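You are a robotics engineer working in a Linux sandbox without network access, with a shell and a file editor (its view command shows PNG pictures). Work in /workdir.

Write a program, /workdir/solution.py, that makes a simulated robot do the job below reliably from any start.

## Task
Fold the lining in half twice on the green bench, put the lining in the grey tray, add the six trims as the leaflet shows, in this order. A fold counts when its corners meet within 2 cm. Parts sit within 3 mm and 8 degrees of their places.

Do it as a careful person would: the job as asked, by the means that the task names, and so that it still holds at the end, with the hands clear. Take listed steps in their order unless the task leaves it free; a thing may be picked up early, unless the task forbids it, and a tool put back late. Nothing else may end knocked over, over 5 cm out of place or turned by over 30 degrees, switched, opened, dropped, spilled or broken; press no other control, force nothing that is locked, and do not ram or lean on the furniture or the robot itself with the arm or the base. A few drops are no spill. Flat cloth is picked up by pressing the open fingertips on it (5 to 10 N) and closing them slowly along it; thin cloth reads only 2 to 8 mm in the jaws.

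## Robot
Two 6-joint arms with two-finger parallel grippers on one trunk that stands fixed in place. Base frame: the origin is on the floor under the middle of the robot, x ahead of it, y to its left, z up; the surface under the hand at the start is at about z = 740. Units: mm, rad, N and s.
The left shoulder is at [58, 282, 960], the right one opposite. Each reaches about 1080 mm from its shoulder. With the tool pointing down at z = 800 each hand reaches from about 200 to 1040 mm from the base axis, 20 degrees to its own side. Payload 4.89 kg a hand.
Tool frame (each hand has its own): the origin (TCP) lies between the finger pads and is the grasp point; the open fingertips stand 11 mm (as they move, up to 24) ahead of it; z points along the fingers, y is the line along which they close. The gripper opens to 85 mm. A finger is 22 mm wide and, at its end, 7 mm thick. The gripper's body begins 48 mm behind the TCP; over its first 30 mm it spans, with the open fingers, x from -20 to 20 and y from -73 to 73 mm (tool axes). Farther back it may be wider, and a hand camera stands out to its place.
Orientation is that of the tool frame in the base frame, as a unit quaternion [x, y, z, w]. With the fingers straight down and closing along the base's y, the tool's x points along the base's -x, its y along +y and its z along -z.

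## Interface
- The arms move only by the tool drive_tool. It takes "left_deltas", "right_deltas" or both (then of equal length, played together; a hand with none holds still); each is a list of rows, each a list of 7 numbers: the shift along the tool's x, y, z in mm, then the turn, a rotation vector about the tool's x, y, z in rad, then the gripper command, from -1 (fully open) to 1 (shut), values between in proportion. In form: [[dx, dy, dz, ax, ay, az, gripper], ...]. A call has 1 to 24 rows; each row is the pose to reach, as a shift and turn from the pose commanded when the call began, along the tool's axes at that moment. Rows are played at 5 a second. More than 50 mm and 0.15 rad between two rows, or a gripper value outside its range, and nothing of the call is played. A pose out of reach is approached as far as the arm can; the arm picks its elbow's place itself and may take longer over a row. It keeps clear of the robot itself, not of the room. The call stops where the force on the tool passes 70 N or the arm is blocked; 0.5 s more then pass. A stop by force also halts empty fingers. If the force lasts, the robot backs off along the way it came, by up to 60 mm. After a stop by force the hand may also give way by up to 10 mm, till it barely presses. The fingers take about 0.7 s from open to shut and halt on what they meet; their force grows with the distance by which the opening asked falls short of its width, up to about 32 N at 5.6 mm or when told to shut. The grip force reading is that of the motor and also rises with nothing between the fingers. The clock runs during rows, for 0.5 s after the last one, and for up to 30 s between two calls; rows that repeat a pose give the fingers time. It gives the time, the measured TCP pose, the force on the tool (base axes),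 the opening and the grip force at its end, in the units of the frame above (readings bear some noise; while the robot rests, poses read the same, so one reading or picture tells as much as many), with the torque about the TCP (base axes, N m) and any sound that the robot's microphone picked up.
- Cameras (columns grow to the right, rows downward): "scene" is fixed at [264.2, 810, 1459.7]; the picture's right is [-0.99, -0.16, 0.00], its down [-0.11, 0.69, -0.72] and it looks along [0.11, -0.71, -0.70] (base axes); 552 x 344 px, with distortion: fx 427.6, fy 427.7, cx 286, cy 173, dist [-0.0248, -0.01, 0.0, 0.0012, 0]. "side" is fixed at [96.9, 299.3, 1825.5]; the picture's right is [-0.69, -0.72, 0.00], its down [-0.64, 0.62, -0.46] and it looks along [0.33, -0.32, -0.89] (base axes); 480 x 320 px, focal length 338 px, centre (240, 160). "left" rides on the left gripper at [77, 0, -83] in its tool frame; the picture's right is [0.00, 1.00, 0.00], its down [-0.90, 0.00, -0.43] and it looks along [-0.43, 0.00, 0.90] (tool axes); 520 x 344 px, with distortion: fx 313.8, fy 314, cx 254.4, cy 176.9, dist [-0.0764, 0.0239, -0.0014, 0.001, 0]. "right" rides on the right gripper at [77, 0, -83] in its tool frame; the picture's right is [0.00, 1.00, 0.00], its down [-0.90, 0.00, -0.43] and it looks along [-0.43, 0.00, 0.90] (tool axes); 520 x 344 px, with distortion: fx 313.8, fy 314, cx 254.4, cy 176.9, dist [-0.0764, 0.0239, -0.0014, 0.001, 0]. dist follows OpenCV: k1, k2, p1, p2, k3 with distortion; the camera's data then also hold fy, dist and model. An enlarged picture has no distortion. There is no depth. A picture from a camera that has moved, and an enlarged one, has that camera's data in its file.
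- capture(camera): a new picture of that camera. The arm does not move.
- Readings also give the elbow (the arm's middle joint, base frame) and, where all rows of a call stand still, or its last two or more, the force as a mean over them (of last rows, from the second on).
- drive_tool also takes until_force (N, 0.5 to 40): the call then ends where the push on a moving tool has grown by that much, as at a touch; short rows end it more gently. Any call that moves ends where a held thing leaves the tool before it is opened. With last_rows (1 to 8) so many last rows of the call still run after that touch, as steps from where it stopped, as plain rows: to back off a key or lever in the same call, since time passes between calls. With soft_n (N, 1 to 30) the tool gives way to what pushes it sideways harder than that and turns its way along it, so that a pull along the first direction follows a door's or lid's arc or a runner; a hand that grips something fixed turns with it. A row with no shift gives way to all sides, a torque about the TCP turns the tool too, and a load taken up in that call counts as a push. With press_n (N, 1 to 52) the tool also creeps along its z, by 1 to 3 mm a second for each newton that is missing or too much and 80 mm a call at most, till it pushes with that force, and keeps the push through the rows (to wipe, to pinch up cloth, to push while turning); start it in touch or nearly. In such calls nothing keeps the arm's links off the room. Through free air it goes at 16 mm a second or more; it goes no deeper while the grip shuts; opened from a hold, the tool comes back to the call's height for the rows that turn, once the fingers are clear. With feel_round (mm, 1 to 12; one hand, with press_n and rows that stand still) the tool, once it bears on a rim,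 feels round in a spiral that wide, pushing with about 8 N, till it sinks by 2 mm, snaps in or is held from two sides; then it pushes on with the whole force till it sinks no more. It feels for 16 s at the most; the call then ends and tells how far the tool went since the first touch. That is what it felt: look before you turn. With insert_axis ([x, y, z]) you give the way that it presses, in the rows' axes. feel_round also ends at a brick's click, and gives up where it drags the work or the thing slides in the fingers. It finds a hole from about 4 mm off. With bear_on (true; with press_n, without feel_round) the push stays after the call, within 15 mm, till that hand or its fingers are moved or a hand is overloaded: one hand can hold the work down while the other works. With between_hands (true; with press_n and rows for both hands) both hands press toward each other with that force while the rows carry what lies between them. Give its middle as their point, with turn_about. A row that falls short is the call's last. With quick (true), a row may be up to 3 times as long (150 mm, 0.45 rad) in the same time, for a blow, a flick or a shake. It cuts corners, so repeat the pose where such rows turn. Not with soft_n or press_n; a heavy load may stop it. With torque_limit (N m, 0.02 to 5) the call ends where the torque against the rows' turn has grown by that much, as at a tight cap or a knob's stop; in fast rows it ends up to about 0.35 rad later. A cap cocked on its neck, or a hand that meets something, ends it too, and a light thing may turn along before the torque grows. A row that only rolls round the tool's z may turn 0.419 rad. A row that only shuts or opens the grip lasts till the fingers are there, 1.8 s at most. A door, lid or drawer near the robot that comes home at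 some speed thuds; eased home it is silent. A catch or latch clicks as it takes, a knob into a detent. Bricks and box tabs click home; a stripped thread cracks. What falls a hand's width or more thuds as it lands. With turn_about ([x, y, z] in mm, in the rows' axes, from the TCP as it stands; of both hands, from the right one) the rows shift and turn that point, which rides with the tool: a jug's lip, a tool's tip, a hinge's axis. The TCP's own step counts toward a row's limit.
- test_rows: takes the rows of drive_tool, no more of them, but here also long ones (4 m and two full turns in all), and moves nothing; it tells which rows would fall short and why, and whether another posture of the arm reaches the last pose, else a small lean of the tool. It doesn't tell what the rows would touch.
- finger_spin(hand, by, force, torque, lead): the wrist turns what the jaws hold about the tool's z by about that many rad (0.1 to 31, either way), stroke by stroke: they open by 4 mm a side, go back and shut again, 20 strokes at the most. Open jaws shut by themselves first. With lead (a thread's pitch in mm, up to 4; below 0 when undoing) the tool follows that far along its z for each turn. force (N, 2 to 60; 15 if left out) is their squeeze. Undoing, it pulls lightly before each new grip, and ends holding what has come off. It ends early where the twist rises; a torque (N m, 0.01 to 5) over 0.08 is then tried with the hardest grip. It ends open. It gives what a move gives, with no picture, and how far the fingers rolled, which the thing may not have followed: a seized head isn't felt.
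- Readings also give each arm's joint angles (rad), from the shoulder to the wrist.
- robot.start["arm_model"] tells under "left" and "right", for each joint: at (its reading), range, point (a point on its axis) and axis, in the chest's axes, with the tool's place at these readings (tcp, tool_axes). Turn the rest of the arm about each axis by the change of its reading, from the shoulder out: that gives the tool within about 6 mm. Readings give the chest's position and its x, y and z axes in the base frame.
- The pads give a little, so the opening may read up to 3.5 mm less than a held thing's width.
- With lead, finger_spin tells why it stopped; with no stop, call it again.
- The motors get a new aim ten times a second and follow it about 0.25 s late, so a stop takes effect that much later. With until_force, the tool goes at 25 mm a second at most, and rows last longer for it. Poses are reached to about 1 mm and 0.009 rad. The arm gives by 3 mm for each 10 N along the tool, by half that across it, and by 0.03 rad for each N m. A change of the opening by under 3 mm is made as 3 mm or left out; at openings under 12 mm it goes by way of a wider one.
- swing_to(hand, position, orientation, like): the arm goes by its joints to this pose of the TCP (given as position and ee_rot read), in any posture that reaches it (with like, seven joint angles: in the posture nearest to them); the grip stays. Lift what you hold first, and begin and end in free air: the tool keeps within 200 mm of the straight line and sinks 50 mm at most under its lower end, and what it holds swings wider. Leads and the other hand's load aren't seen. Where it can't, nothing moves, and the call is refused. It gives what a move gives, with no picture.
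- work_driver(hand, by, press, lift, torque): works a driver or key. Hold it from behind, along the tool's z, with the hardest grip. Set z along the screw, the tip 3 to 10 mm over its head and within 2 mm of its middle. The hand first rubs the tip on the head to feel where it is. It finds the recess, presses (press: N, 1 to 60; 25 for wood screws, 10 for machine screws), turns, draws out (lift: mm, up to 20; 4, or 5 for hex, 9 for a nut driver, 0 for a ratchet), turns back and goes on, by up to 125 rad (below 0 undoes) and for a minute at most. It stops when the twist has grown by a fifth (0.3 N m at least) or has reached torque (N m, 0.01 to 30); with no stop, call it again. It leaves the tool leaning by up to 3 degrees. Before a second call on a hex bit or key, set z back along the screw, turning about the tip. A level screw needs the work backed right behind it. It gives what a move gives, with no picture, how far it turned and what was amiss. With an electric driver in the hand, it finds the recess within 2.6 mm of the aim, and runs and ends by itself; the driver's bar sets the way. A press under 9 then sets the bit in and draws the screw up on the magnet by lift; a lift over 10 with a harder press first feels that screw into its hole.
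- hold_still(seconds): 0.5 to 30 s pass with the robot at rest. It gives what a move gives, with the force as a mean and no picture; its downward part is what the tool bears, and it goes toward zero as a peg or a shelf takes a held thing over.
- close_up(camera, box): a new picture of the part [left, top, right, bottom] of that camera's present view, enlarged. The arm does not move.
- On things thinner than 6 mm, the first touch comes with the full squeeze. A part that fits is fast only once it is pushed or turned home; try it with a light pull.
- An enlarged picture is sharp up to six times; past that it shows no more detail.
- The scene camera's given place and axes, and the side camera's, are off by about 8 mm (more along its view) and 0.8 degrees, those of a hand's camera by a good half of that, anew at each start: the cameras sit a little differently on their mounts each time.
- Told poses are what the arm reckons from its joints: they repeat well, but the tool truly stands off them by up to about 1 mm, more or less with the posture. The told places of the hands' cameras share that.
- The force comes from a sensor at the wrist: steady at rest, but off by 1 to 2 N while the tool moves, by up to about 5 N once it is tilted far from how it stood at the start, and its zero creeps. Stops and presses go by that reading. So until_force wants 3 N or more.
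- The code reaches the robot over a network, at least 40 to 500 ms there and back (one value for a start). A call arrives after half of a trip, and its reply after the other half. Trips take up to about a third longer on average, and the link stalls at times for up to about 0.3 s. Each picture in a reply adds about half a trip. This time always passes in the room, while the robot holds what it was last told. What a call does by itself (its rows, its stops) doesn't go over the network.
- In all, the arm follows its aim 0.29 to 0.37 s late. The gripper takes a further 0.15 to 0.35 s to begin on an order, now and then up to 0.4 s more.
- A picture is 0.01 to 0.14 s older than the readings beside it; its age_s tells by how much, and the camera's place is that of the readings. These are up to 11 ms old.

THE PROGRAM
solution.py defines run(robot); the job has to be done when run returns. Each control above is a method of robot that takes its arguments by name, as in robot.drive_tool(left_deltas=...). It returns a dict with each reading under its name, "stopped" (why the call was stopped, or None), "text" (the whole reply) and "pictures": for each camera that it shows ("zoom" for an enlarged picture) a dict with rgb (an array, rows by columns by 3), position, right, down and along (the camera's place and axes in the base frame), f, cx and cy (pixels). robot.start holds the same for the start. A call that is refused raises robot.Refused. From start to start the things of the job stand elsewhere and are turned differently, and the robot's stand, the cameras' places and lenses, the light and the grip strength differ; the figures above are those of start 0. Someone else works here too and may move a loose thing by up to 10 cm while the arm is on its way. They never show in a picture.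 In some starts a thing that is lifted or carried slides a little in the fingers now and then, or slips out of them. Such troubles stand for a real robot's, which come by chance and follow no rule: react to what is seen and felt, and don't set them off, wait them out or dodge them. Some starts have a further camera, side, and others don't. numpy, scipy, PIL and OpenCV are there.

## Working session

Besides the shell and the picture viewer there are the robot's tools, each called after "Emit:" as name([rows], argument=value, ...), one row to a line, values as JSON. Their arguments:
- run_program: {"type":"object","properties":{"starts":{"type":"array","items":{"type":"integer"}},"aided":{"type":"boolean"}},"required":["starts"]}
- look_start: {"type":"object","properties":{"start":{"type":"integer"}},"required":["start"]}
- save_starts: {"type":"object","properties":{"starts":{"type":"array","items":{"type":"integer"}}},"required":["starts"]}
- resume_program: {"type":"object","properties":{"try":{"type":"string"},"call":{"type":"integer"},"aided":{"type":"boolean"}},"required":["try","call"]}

Start 0 reads:
clock: 0.0
left_position: [602.9, 278.8, 1021.5]
left_ee_rot: [0.0, 1.0, 0.0, 0.0]
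left_wrist_force: [0.0, 0.0, 0.0]
left_ft_torque: [0.0, 0.0, 0.0]
left_finger_gap: 85.3
left_grip_force: 0.1
left_joint angles: [0.014, 0.166, 0.0, 1.705, 1.871, 1.571, 0.014]
left_elbow: [130.0, 412.1, 1379.0]
right_position: [588.5, -168.9, 1022.9]
right_ee_rot: [0.0, 1.0, -0.001, 0.0]
right_wrist_force: [0.0, 0.0, 0.0]
right_ft_torque: [0.0, 0.0, 0.0]
right_finger_gap: 85.3
right_grip_force: 0.0
right_joint angles: [0.213, 0.222, 0.0, 1.634, 1.854, 1.573, 0.213]
right_elbow: [149.9, -393.1, 1375.0]
chest position: [0.0, 0.0, 960.1]
chest axes: [[1.0, 0.0, 0.0], [0.0, 1.0, 0.0], [0.0, 0.0, 1.0]]
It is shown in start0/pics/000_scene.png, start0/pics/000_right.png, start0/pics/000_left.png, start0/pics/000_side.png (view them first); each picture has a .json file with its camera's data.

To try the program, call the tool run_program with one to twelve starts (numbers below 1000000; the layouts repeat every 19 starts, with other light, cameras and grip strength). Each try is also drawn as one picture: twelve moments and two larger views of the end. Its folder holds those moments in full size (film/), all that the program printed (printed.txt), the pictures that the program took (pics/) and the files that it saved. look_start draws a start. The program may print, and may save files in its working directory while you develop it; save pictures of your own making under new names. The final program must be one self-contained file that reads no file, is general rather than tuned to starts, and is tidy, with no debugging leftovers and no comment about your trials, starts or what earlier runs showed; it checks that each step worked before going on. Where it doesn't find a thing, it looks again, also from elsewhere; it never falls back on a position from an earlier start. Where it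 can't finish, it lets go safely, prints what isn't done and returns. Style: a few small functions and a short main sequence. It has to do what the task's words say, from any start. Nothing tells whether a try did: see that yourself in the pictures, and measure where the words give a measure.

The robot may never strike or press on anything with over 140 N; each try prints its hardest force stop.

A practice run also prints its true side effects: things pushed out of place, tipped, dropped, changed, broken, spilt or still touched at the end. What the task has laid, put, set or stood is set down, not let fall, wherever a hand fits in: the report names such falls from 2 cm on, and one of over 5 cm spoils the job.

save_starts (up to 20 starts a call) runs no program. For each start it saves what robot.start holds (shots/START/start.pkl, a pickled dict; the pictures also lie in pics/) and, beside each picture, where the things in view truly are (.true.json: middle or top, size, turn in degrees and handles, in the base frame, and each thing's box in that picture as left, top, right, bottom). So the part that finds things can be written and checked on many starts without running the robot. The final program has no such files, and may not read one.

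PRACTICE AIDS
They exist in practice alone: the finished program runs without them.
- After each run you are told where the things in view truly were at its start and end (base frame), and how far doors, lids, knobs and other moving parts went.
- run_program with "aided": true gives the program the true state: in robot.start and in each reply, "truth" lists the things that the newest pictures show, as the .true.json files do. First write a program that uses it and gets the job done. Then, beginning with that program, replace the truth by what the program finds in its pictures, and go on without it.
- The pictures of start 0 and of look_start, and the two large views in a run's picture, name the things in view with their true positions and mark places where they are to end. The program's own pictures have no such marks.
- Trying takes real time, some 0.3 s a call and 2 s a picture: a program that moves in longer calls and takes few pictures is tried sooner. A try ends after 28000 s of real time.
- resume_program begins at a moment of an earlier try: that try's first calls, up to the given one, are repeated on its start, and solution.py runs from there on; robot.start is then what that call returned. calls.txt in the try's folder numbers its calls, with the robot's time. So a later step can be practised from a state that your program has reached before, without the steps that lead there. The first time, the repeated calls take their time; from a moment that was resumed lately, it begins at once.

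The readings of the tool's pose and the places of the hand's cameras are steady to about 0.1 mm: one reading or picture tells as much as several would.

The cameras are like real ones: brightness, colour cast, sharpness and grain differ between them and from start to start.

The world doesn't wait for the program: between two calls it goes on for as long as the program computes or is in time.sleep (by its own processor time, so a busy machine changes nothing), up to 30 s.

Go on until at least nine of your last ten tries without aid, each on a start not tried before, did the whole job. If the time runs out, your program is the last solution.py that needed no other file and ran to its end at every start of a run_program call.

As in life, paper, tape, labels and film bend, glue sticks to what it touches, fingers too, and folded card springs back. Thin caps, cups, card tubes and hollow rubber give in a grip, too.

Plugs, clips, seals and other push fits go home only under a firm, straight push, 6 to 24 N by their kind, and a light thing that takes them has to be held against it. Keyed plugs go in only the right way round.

```bash
cd /workdir; ls -laR . | head -50; nproc; free -g; python3 -c "import cv2, scipy, numpy; print(cv2.__version__, scipy.__version__, numpy.__version__)"; for f in start0/pics/*.json; do echo $f; cat $f; echo; done
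```

```text
.:
total 16
drwxr-xr-x  4 agent agent 4096 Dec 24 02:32 .
drwxr-xr-x 22 root  root  4096 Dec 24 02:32 ..
drwxr-xr-x  2 agent agent 4096 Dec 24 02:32 pics
drwxr-xr-x  3 agent agent 4096 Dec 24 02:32 start0

./pics:
total 8
drwxr-xr-x 2 agent agent 4096 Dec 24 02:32 .
drwxr-xr-x 4 agent agent 4096 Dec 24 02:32 ..

./start0:
total 12
drwxr-xr-x 3 agent agent 4096 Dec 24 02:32 .
drwxr-xr-x 4 agent agent 4096 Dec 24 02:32 ..
drwxr-xr-x 2 agent agent 4096 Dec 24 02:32 pics

./start0/pics:
total 996
drwxr-xr-x 2 agent agent   4096 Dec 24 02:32 .
drwxr-xr-x 3 agent agent   4096 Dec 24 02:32 ..
-rw-r--r-- 1 agent agent    273 Jan  1  1970 000_left.json
-rw-r--r-- 1 agent agent 241552 Jan  1  1970 000_left.png
-rw-r--r-- 1 agent agent    274 Jan  1  1970 000_right.json
-rw-r--r-- 1 agent agent 215931 Jan  1  1970 000_right.png
-rw-r--r-- 1 agent agent    271 Jan  1  1970 000_scene.json
-rw-r--r-- 1 agent agent 265041 Jan  1  1970 000_scene.png
-rw-r--r-- 1 agent agent    196 Jan  1  1970 000_side.json
-rw-r--r-- 1 agent agent 268364 Jan  1  1970 000_side.png
2
               total        used        free      shared  buff/cache   available
Mem:               3           0           3           0           0           3
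Swap:              0           0           0
4.12.0 1.16.1 2.3.5
start0/pics/000_left.json
{"position": [525.7, 278.6, 1103.9], "right": [-0.0011, 1.0, -0.0009], "down": [0.9026, 0.0014, 0.4305], "along": [0.4305, -0.0003, -0.9026], "f": 313.8, "cx": 254.4, "cy": 176.9, "fy": 314.0, "dist": [-0.0764, 0.0239, -0.0014, 0.001, 0], "model": "radial", "age_s": 0.026}
start0/pics/000_right.json
{"position": [511.2, -167.6, 1105.6], "right": [-0.0006, 1.0, -0.0016], "down": [0.9027, 0.0012, 0.4303], "along": [0.4303, -0.0012, -0.9027], "f": 313.8, "cx": 254.4, "cy": 176.9, "fy": 314.0, "dist": [-0.0764, 0.0239, -0.0014, 0.001, 0], "model": "radial", "age_s": 0.046}
start0/pics/000_scene.json
{"position": [264.2, 810.0, 1459.7], "right": [-0.9876, -0.1569, 0.0], "down": [-0.1092, 0.6871, -0.7183], "along": [0.1127, -0.7094, -0.6957], "f": 427.6, "cx": 286.0, "cy": 173.0, "fy": 427.7, "dist": [-0.0248, -0.01, 0.0, 0.0012, 0], "model": "radial", "age_s": 0.064}
start0/pics/000_side.json
{"position": [96.9, 299.3, 1825.5], "right": [-0.6948, -0.7192, 0.0], "down": [-0.6383, 0.6166, -0.4609], "along": [0.3315, -0.3203, -0.8874], "f": 337.6, "cx": 240.0, "cy": 160.0, "age_s": 0.095}
```

View /workdir/start0/pics/000_scene.png

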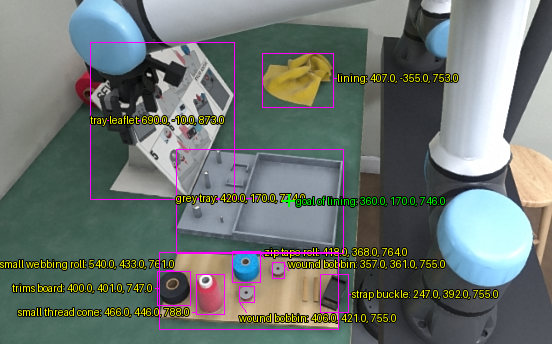

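View /workdir/start0/pics/000_right.png

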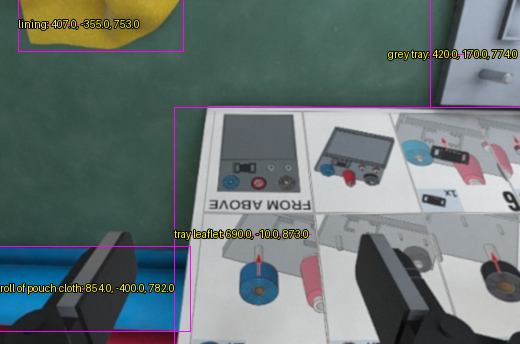

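View /workdir/start0/pics/000_left.png

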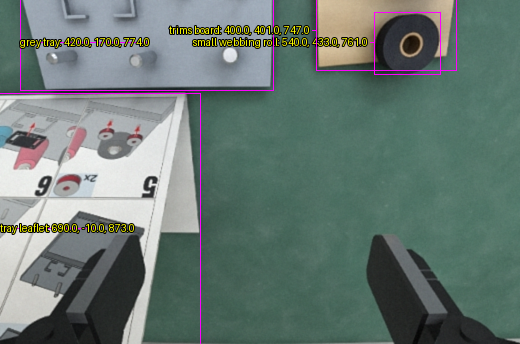

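View /workdir/start0/pics/000_side.png

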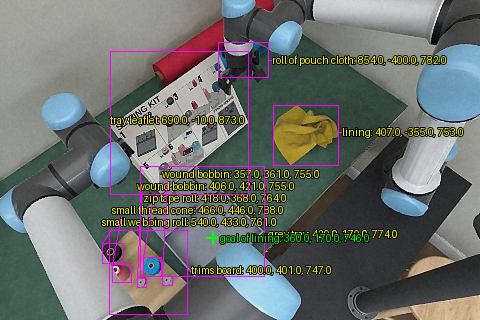

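Emit:
save_starts(starts=[0,1,2,3,4,5,6,7,8,9,10,11,12,13,14,15,16,17,18])

```text
shots/0: start.pkl, pics/000_scene.true.json, pics/000_right.true.json, pics/000_left.true.json, pics/000_side.true.json
shots/1: start.pkl, pics/000_scene.true.json, pics/000_right.true.json, pics/000_left.true.json, pics/000_side.true.json
shots/2: start.pkl, pics/000_scene.true.json, pics/000_right.true.json, pics/000_left.true.json, pics/000_side.true.json
shots/3: start.pkl, pics/000_scene.true.json, pics/000_right.true.json, pics/000_left.true.json, pics/000_side.true.json
shots/4: start.pkl, pics/000_scene.true.json, pics/000_right.true.json, pics/000_left.true.json, pics/000_side.true.json
shots/5: start.pkl, pics/000_scene.true.json, pics/000_right.true.json, pics/000_left.true.json, pics/000_side.true.json
shots/6: start.pkl, pics/000_scene.true.json, pics/000_right.true.json, pics/000_left.true.json, pics/000_side.true.json
shots/7: start.pkl, pics/000_scene.true.json, pics/000_right.true.json, pics/000_left.true.json, pics/000_side.true.json
shots/8: start.pkl, pics/000_scene.true.json, pics/000_right.true.json, pics/000_left.true.json, pics/000_side.true.json
shots/9: start.pkl, pics/000_scene.true.json, pics/000_right.true.json, pics/000_left.true.json, pics/000_side.true.json
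shots/10: start.pkl, pics/000_scene.true.json, pics/000_right.true.json, pics/000_left.true.json, pics/000_side.true.json
shots/11: start.pkl, pics/000_scene.true.json, pics/000_right.true.json, pics/000_left.true.json, pics/000_side.true.json
shots/12: start.pkl, pics/000_scene.true.json, pics/000_right.true.json, pics/000_left.true.json, pics/000_side.true.json
shots/13: start.pkl, pics/000_scene.true.json, pics/000_right.true.json, pics/000_left.true.json, pics/000_side.true.json
shots/14: start.pkl, pics/000_scene.true.json, pics/000_right.true.json, pics/000_left.true.json, pics/000_side.true.json
shots/15: start.pkl, pics/000_scene.true.json, pics/000_right.true.json, pics/000_left.true.json, pics/000_side.true.json
shots/16: start.pkl, pics/000_scene.true.json, pics/000_right.true.json, pics/000_left.true.json, pics/000_side.true.json
shots/17: start.pkl, pics/000_scene.true.json, pics/000_right.true.json, pics/000_left.true.json, pics/000_side.true.json
shots/18: start.pkl, pics/000_scene.true.json, pics/000_right.true.json, pics/000_left.true.json, pics/000_side.true.json
```

```bash
cd /workdir; ls shots/0 shots/0/pics; cat shots/0/pics/000_scene.true.json; echo; cat shots/0/pics/000_side.true.json; python3 -c "
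import pickle
d=pickle.load(open('shots/0/start.pkl','rb'))
for k,v in d.items():
    if k=='pictures':
        for c,p in v.items(): print(c,{a:(b if a!='rgb' else b.shape) for a,b in p.items()})
    else: print(k,':',v)
"; pip list 2>/dev/null
```

```text
shots/0:
pics
start.pkl

shots/0/pics:
000_left.json
000_left.png
000_left.true.json
000_right.json
000_right.png
000_right.true.json
000_scene.json
000_scene.png
000_scene.true.json
000_side.json
000_side.png
000_side.true.json
{"time_s": 0.0, "things": [{"name": "lining", "centre": [407.0, -355.0, 753.0], "corners": [[323.0, -423.0, 741.0], [522.0, -417.0, 741.0], [513.0, -279.0, 741.0], [361.0, -203.0, 741.0]], "top_z": 790.0, "own_corners": [[380.0, -401.0, 741.0], [317.0, -346.0, 741.0], [361.0, -203.0, 741.0], [522.0, -417.0, 741.0]], "lies_open": 0.38, "box": [262, 53, 333, 107]}, {"name": "green bench", "top": [620.0, 125.0, 740.0], "size": [1690.0, 800.0], "yaw": 90.0}, {"name": "grey tray", "top": [360.0, 170.0, 746.0], "size": [236.0, 196.0], "yaw": -90.0}, {"name": "small webbing roll", "centre": [540.0, 433.0, 761.0], "size": [56.0, 56.0, 25.0], "yaw": -9.0, "tilt": 0, "foot_top_z": [749.0, 774.0], "box": [157, 271, 190, 305]}, {"name": "small thread cone", "centre": [466.0, 446.0, 788.0], "size": [47.0, 47.0, 78.0], "yaw": -84.0, "tilt": 0, "foot_top_z": [749.0, 827.0], "box": [196, 274, 224, 314]}, {"name": "zip tape roll", "centre": [418.0, 368.0, 764.0], "size": [50.0, 50.0, 30.0], "yaw": -84.0, "tilt": 0, "foot_top_z": [749.0, 779.0], "box": [232, 251, 260, 282]}, {"name": "wound bobbin", "centre": [406.0, 421.0, 755.0], "size": [26.0, 24.0, 12.0], "yaw": 35.0, "tilt": 0, "foot_top_z": [749.0, 760.0], "box": [239, 286, 254, 302]}, {"name": "wound bobbin", "centre": [357.0, 361.0, 755.0], "size": [26.0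, 24.0, 12.0], "yaw": -50.0, "tilt": 0, "foot_top_z": [749.0, 760.0], "box": [272, 262, 284, 278]}, {"name": "strap buckle", "centre": [247.0, 392.0, 755.0], "size": [64.0, 33.0, 12.0], "yaw": 75.0, "tilt": 0, "foot_top_z": [749.0, 761.0], "box": [320, 274, 348, 312]}, {"name": "tray leaflet", "centre": [690.0, -10.0, 873.0], "size": [420.0, 193.0, 265.0], "yaw": -90.0, "tilt": 0, "foot_top_z": [740.0, 1005.0], "box": [90, 42, 234, 199]}, {"name": "grey tray", "centre": [420.0, 170.0, 774.0], "size": [250.0, 330.0, 68.0], "yaw": -90.0, "tilt": 0, "foot_top_z": [740.0, 808.0], "box": [176, 149, 343, 253]}, {"name": "trims board", "centre": [400.0, 401.0, 747.0], "size": [140.0, 320.0, 15.0], "yaw": -84.0, "tilt": 0, "foot_top_z": [740.0, 755.0], "box": [159, 252, 338, 329]}, {"name": "roll of pouch cloth", "centre": [854.0, -400.0, 782.0], "size": [96.0, 608.0, 84.0], "yaw": -180.0, "tilt": 0, "foot_top_z": [740.0, 824.0]}]}
{"time_s": 0.0, "things": [{"name": "lining", "centre": [407.0, -355.0, 753.0], "corners": [[323.0, -423.0, 741.0], [522.0, -417.0, 741.0], [513.0, -279.0, 741.0], [361.0, -203.0, 741.0]], "top_z": 790.0, "own_corners": [[380.0, -401.0, 741.0], [317.0, -346.0, 741.0], [361.0, -203.0, 741.0], [522.0, -417.0, 741.0]], "lies_open": 0.38, "box": [273, 105, 338, 165]}, {"name": "green bench", "top": [620.0, 125.0, 740.0], "size": [1690.0, 800.0], "yaw": 90.0}, {"name": "grey tray", "top": [360.0, 170.0, 746.0], "size": [236.0, 196.0], "yaw": -90.0}, {"name": "small webbing roll", "centre": [540.0, 433.0, 761.0], "size": [56.0, 56.0, 25.0], "yaw": -9.0, "tilt": 0, "foot_top_z": [749.0, 774.0], "box": [102, 243, 122, 263]}, {"name": "small thread cone", "centre": [466.0, 446.0, 788.0], "size": [47.0, 47.0, 78.0], "yaw": -84.0, "tilt": 0, "foot_top_z": [749.0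, 827.0], "box": [112, 264, 131, 282]}, {"name": "zip tape roll", "centre": [418.0, 368.0, 764.0], "size": [50.0, 50.0, 30.0], "yaw": -84.0, "tilt": 0, "foot_top_z": [749.0, 779.0], "box": [143, 257, 161, 276]}, {"name": "wound bobbin", "centre": [406.0, 421.0, 755.0], "size": [26.0, 24.0, 12.0], "yaw": 35.0, "tilt": 0, "foot_top_z": [749.0, 760.0], "box": [137, 278, 146, 287]}, {"name": "wound bobbin", "centre": [357.0, 361.0, 755.0], "size": [26.0, 24.0, 12.0], "yaw": -50.0, "tilt": 0, "foot_top_z": [749.0, 760.0], "box": [162, 276, 172, 285]}, {"name": "strap buckle", "centre": [247.0, 392.0, 755.0], "size": [64.0, 33.0, 12.0], "yaw": 75.0, "tilt": 0, "foot_top_z": [749.0, 761.0]}, {"name": "tray leaflet", "centre": [690.0, -10.0, 873.0], "size": [420.0, 193.0, 265.0], "yaw": -90.0, "tilt": 0, "foot_top_z": [740.0, 1005.0], "box": [110, 51, 248, 194]}, {"name": "grey tray", "centre": [420.0, 170.0, 774.0], "size": [250.0, 330.0, 68.0], "yaw": -90.0, "tilt": 0, "foot_top_z": [740.0, 808.0], "box": [140, 166, 264, 276]}, {"name": "trims board", "centre": [400.0, 401.0, 747.0], "size": [140.0, 320.0, 15.0], "yaw": -84.0, "tilt": 0, "foot_top_z": [740.0, 755.0], "box": [109, 230, 187, 314]}, {"name": "roll of pouch cloth", "centre": [854.0, -400.0, 782.0], "size": [96.0, 608.0, 84.0], "yaw": -180.0, "tilt": 0, "foot_top_z": [740.0, 824.0], "box": [218, 42, 268, 77]}]}stopped : None
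text : clock: 0.0
left_position: [602.9, 278.8, 1021.5]
left_ee_rot: [0.0, 1.0, 0.0, 0.0]
left_wrist_force: [0.0, 0.0, 0.0]
left_ft_torque: [0.0, 0.0, 0.0]
left_finger_gap: 85.3
left_grip_force: 0.1
left_joint angles: [0.014, 0.166, 0.0, 1.705, 1.871, 1.571, 0.014]
left_elbow: [130.0, 412.1, 1379.0]
right_position: [588.5, -168.9, 1022.9]
right_ee_rot: [0.0, 1.0, -0.001, 0.0]
right_wrist_force: [0.0, 0.0, 0.0]
right_ft_torque: [0.0, 0.0, 0.0]
right_finger_gap: 85.3
right_grip_force: 0.0
right_joint angles: [0.213, 0.222, 0.0, 1.634, 1.854, 1.573, 0.213]
right_elbow: [149.9, -393.1, 1375.0]
chest position: [0.0, 0.0, 960.1]
chest axes: [[1.0, 0.0, 0.0], [0.0, 1.0, 0.0], [0.0, 0.0, 1.0]]
clock : 0.0
left_position : [602.9, 278.8, 1021.5]
left_ee_rot : [0.0, 1.0, 0.0, 0.0]
left_wrist_force : [0.0, 0.0, 0.0]
left_ft_torque : [0.0, 0.0, 0.0]
left_finger_gap : 85.3
left_grip_force : 0.1
left_joint angles : [0.014, 0.166, 0.0, 1.705, 1.871, 1.571, 0.014]
left_elbow : [130.0, 412.1, 1379.0]
right_position : [588.5, -168.9, 1022.9]
right_ee_rot : [0.0, 1.0, -0.001, 0.0]
right_wrist_force : [0.0, 0.0, 0.0]
right_ft_torque : [0.0, 0.0, 0.0]
right_finger_gap : 85.3
right_grip_force : 0.0
right_joint angles : [0.213, 0.222, 0.0, 1.634, 1.854, 1.573, 0.213]
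right_elbow : [149.9, -393.1, 1375.0]
chest position : [0.0, 0.0, 960.1]
chest axes : [[1.0, 0.0, 0.0], [0.0, 1.0, 0.0], [0.0, 0.0, 1.0]]
scene {'position': array([ 264.2,  810. , 1459.7]), 'right': array([-0.9876, -0.1569,  0.    ]), 'down': array([-0.1092,  0.6871, -0.7183]), 'along': array([ 0.1127, -0.7094, -0.6957]), 'f': 427.6, 'cx': 286.0, 'cy': 173.0, 'fy': 427.7, 'dist': array([-0.0248, -0.01  ,  0.    ,  0.0012,  0.    ]), 'model': 'radial', 'age_s': 0.064, 'rgb': (344, 552, 3)}
right {'position': array([ 511.2, -167.6, 1105.6]), 'right': array([-6.0e-04,  1.0e+00, -1.6e-03]), 'down': array([0.9027, 0.0012, 0.4303]), 'along': array([ 0.4303, -0.0012, -0.9027]), 'f': 313.8, 'cx': 254.4, 'cy': 176.9, 'fy': 314.0, 'dist': array([-0.0764,  0.0239, -0.0014,  0.001 ,  0.    ]), 'model': 'radial', 'age_s': 0.046, 'rgb': (344, 520, 3)}
left {'position': array([ 525.7,  278.6, 1103.9]), 'right': array([-1.1e-03,  1.0e+00, -9.0e-04]), 'down': array([0.9026, 0.0014, 0.4305]), 'along': array([ 4.305e-01, -3.000e-04, -9.026e-01]), 'f': 313.8, 'cx': 254.4, 'cy': 176.9, 'fy': 314.0, 'dist': array([-0.0764,  0.0239, -0.0014,  0.001 ,  0.    ]), 'model': 'radial', 'age_s': 0.026, 'rgb': (344, 520, 3)}
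side {'position': array([  96.9,  299.3, 1825.5]), 'right': array([-0.6948, -0.7192,  0.    ]), 'down': array([-0.6383,  0.6166, -0.4609]), 'along': array([ 0.3315, -0.3203, -0.8874]), 'f': 337.6, 'cx': 240.0, 'cy': 160.0, 'age_s': 0.095, 'rgb': (320, 480, 3)}
arm_model : {'left': {'at': [0.01326, 0.16563, 0.0, 1.70484, 1.87082, 1.57027, 0.01379], 'range': [[-2.96706, 2.96706], [-1.65806, 1.95477], [0.0, 0.0], [0.03491, 2.86234], [-1.15192, 4.76475], [-2.96706, 2.96706], [-3.05433, 3.05433]], 'point': [[60.0, 420.0, 0.0], [58.2, 282.0, 0.0], [58.2, 282.0, 0.0], [130.0, 412.1, 419.2], [504.5, 407.1, 303.5], [502.8, 280.1, 303.5], [602.8, 278.7, 203.5]], 'axis': [[0.0, 0.0, -1.0], [0.0132, 0.9999, 0.0], [0.0, 0.0, 0.0], [0.0132, 0.9999, 0.0], [-0.0132, -0.9999, 0.0], [0.9999, -0.0132, 0.0003], [-0.0003, 0.0006, 1.0]], 'slides': [False, False, False, False, False, False, False], 'tcp': [602.9, 278.7, 61.5], 'tool_axes': [[-1.0, -0.0005, -0.0003], [-0.0005, 1.0, -0.0006], [0.0003, -0.0006, -1.0]]}, 'right': {'at': [0.21345, 0.22166, 0.0, 1.63293, 1.85389, 1.57202, 0.21345], 'range': [[-2.96706, 2.96706], [-1.65806, 1.95477], [0.0, 0.0], [0.03491, 2.86234], [-1.15192, 4.76475], [-2.96706, 2.96706], [-3.05433, 3.05433]], 'point': [[60.0, -420.0, 0.0], [30.8, -285.1, 0.0], [30.8, -285.1, 0.0], [149.8, -393.4, 414.6], [517.6, -313.7, 304.9], [490.7, -189.6, 304.9], [588.4, -168.5, 204.8]], 'axis': [[0.0, 0.0, 1.0], [-0.2118, 0.9773, 0.0], [0.0, 0.0, 0.0], [-0.2118, 0.9773, 0.0], [0.2118, -0.9773, 0.0], [-0.9773, -0.2118, 0.0006], [-0.0003, -0.0014, -1.0]], 'slides': [False, False, False, False, False, False, False], 'tcp': [588.4, -168.7, 62.8], 'tool_axes': [[-1.0, 0.0001, 0.0003], [0.0001, 1.0, -0.0014], [-0.0003, -0.0014, -1.0]]}}
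```

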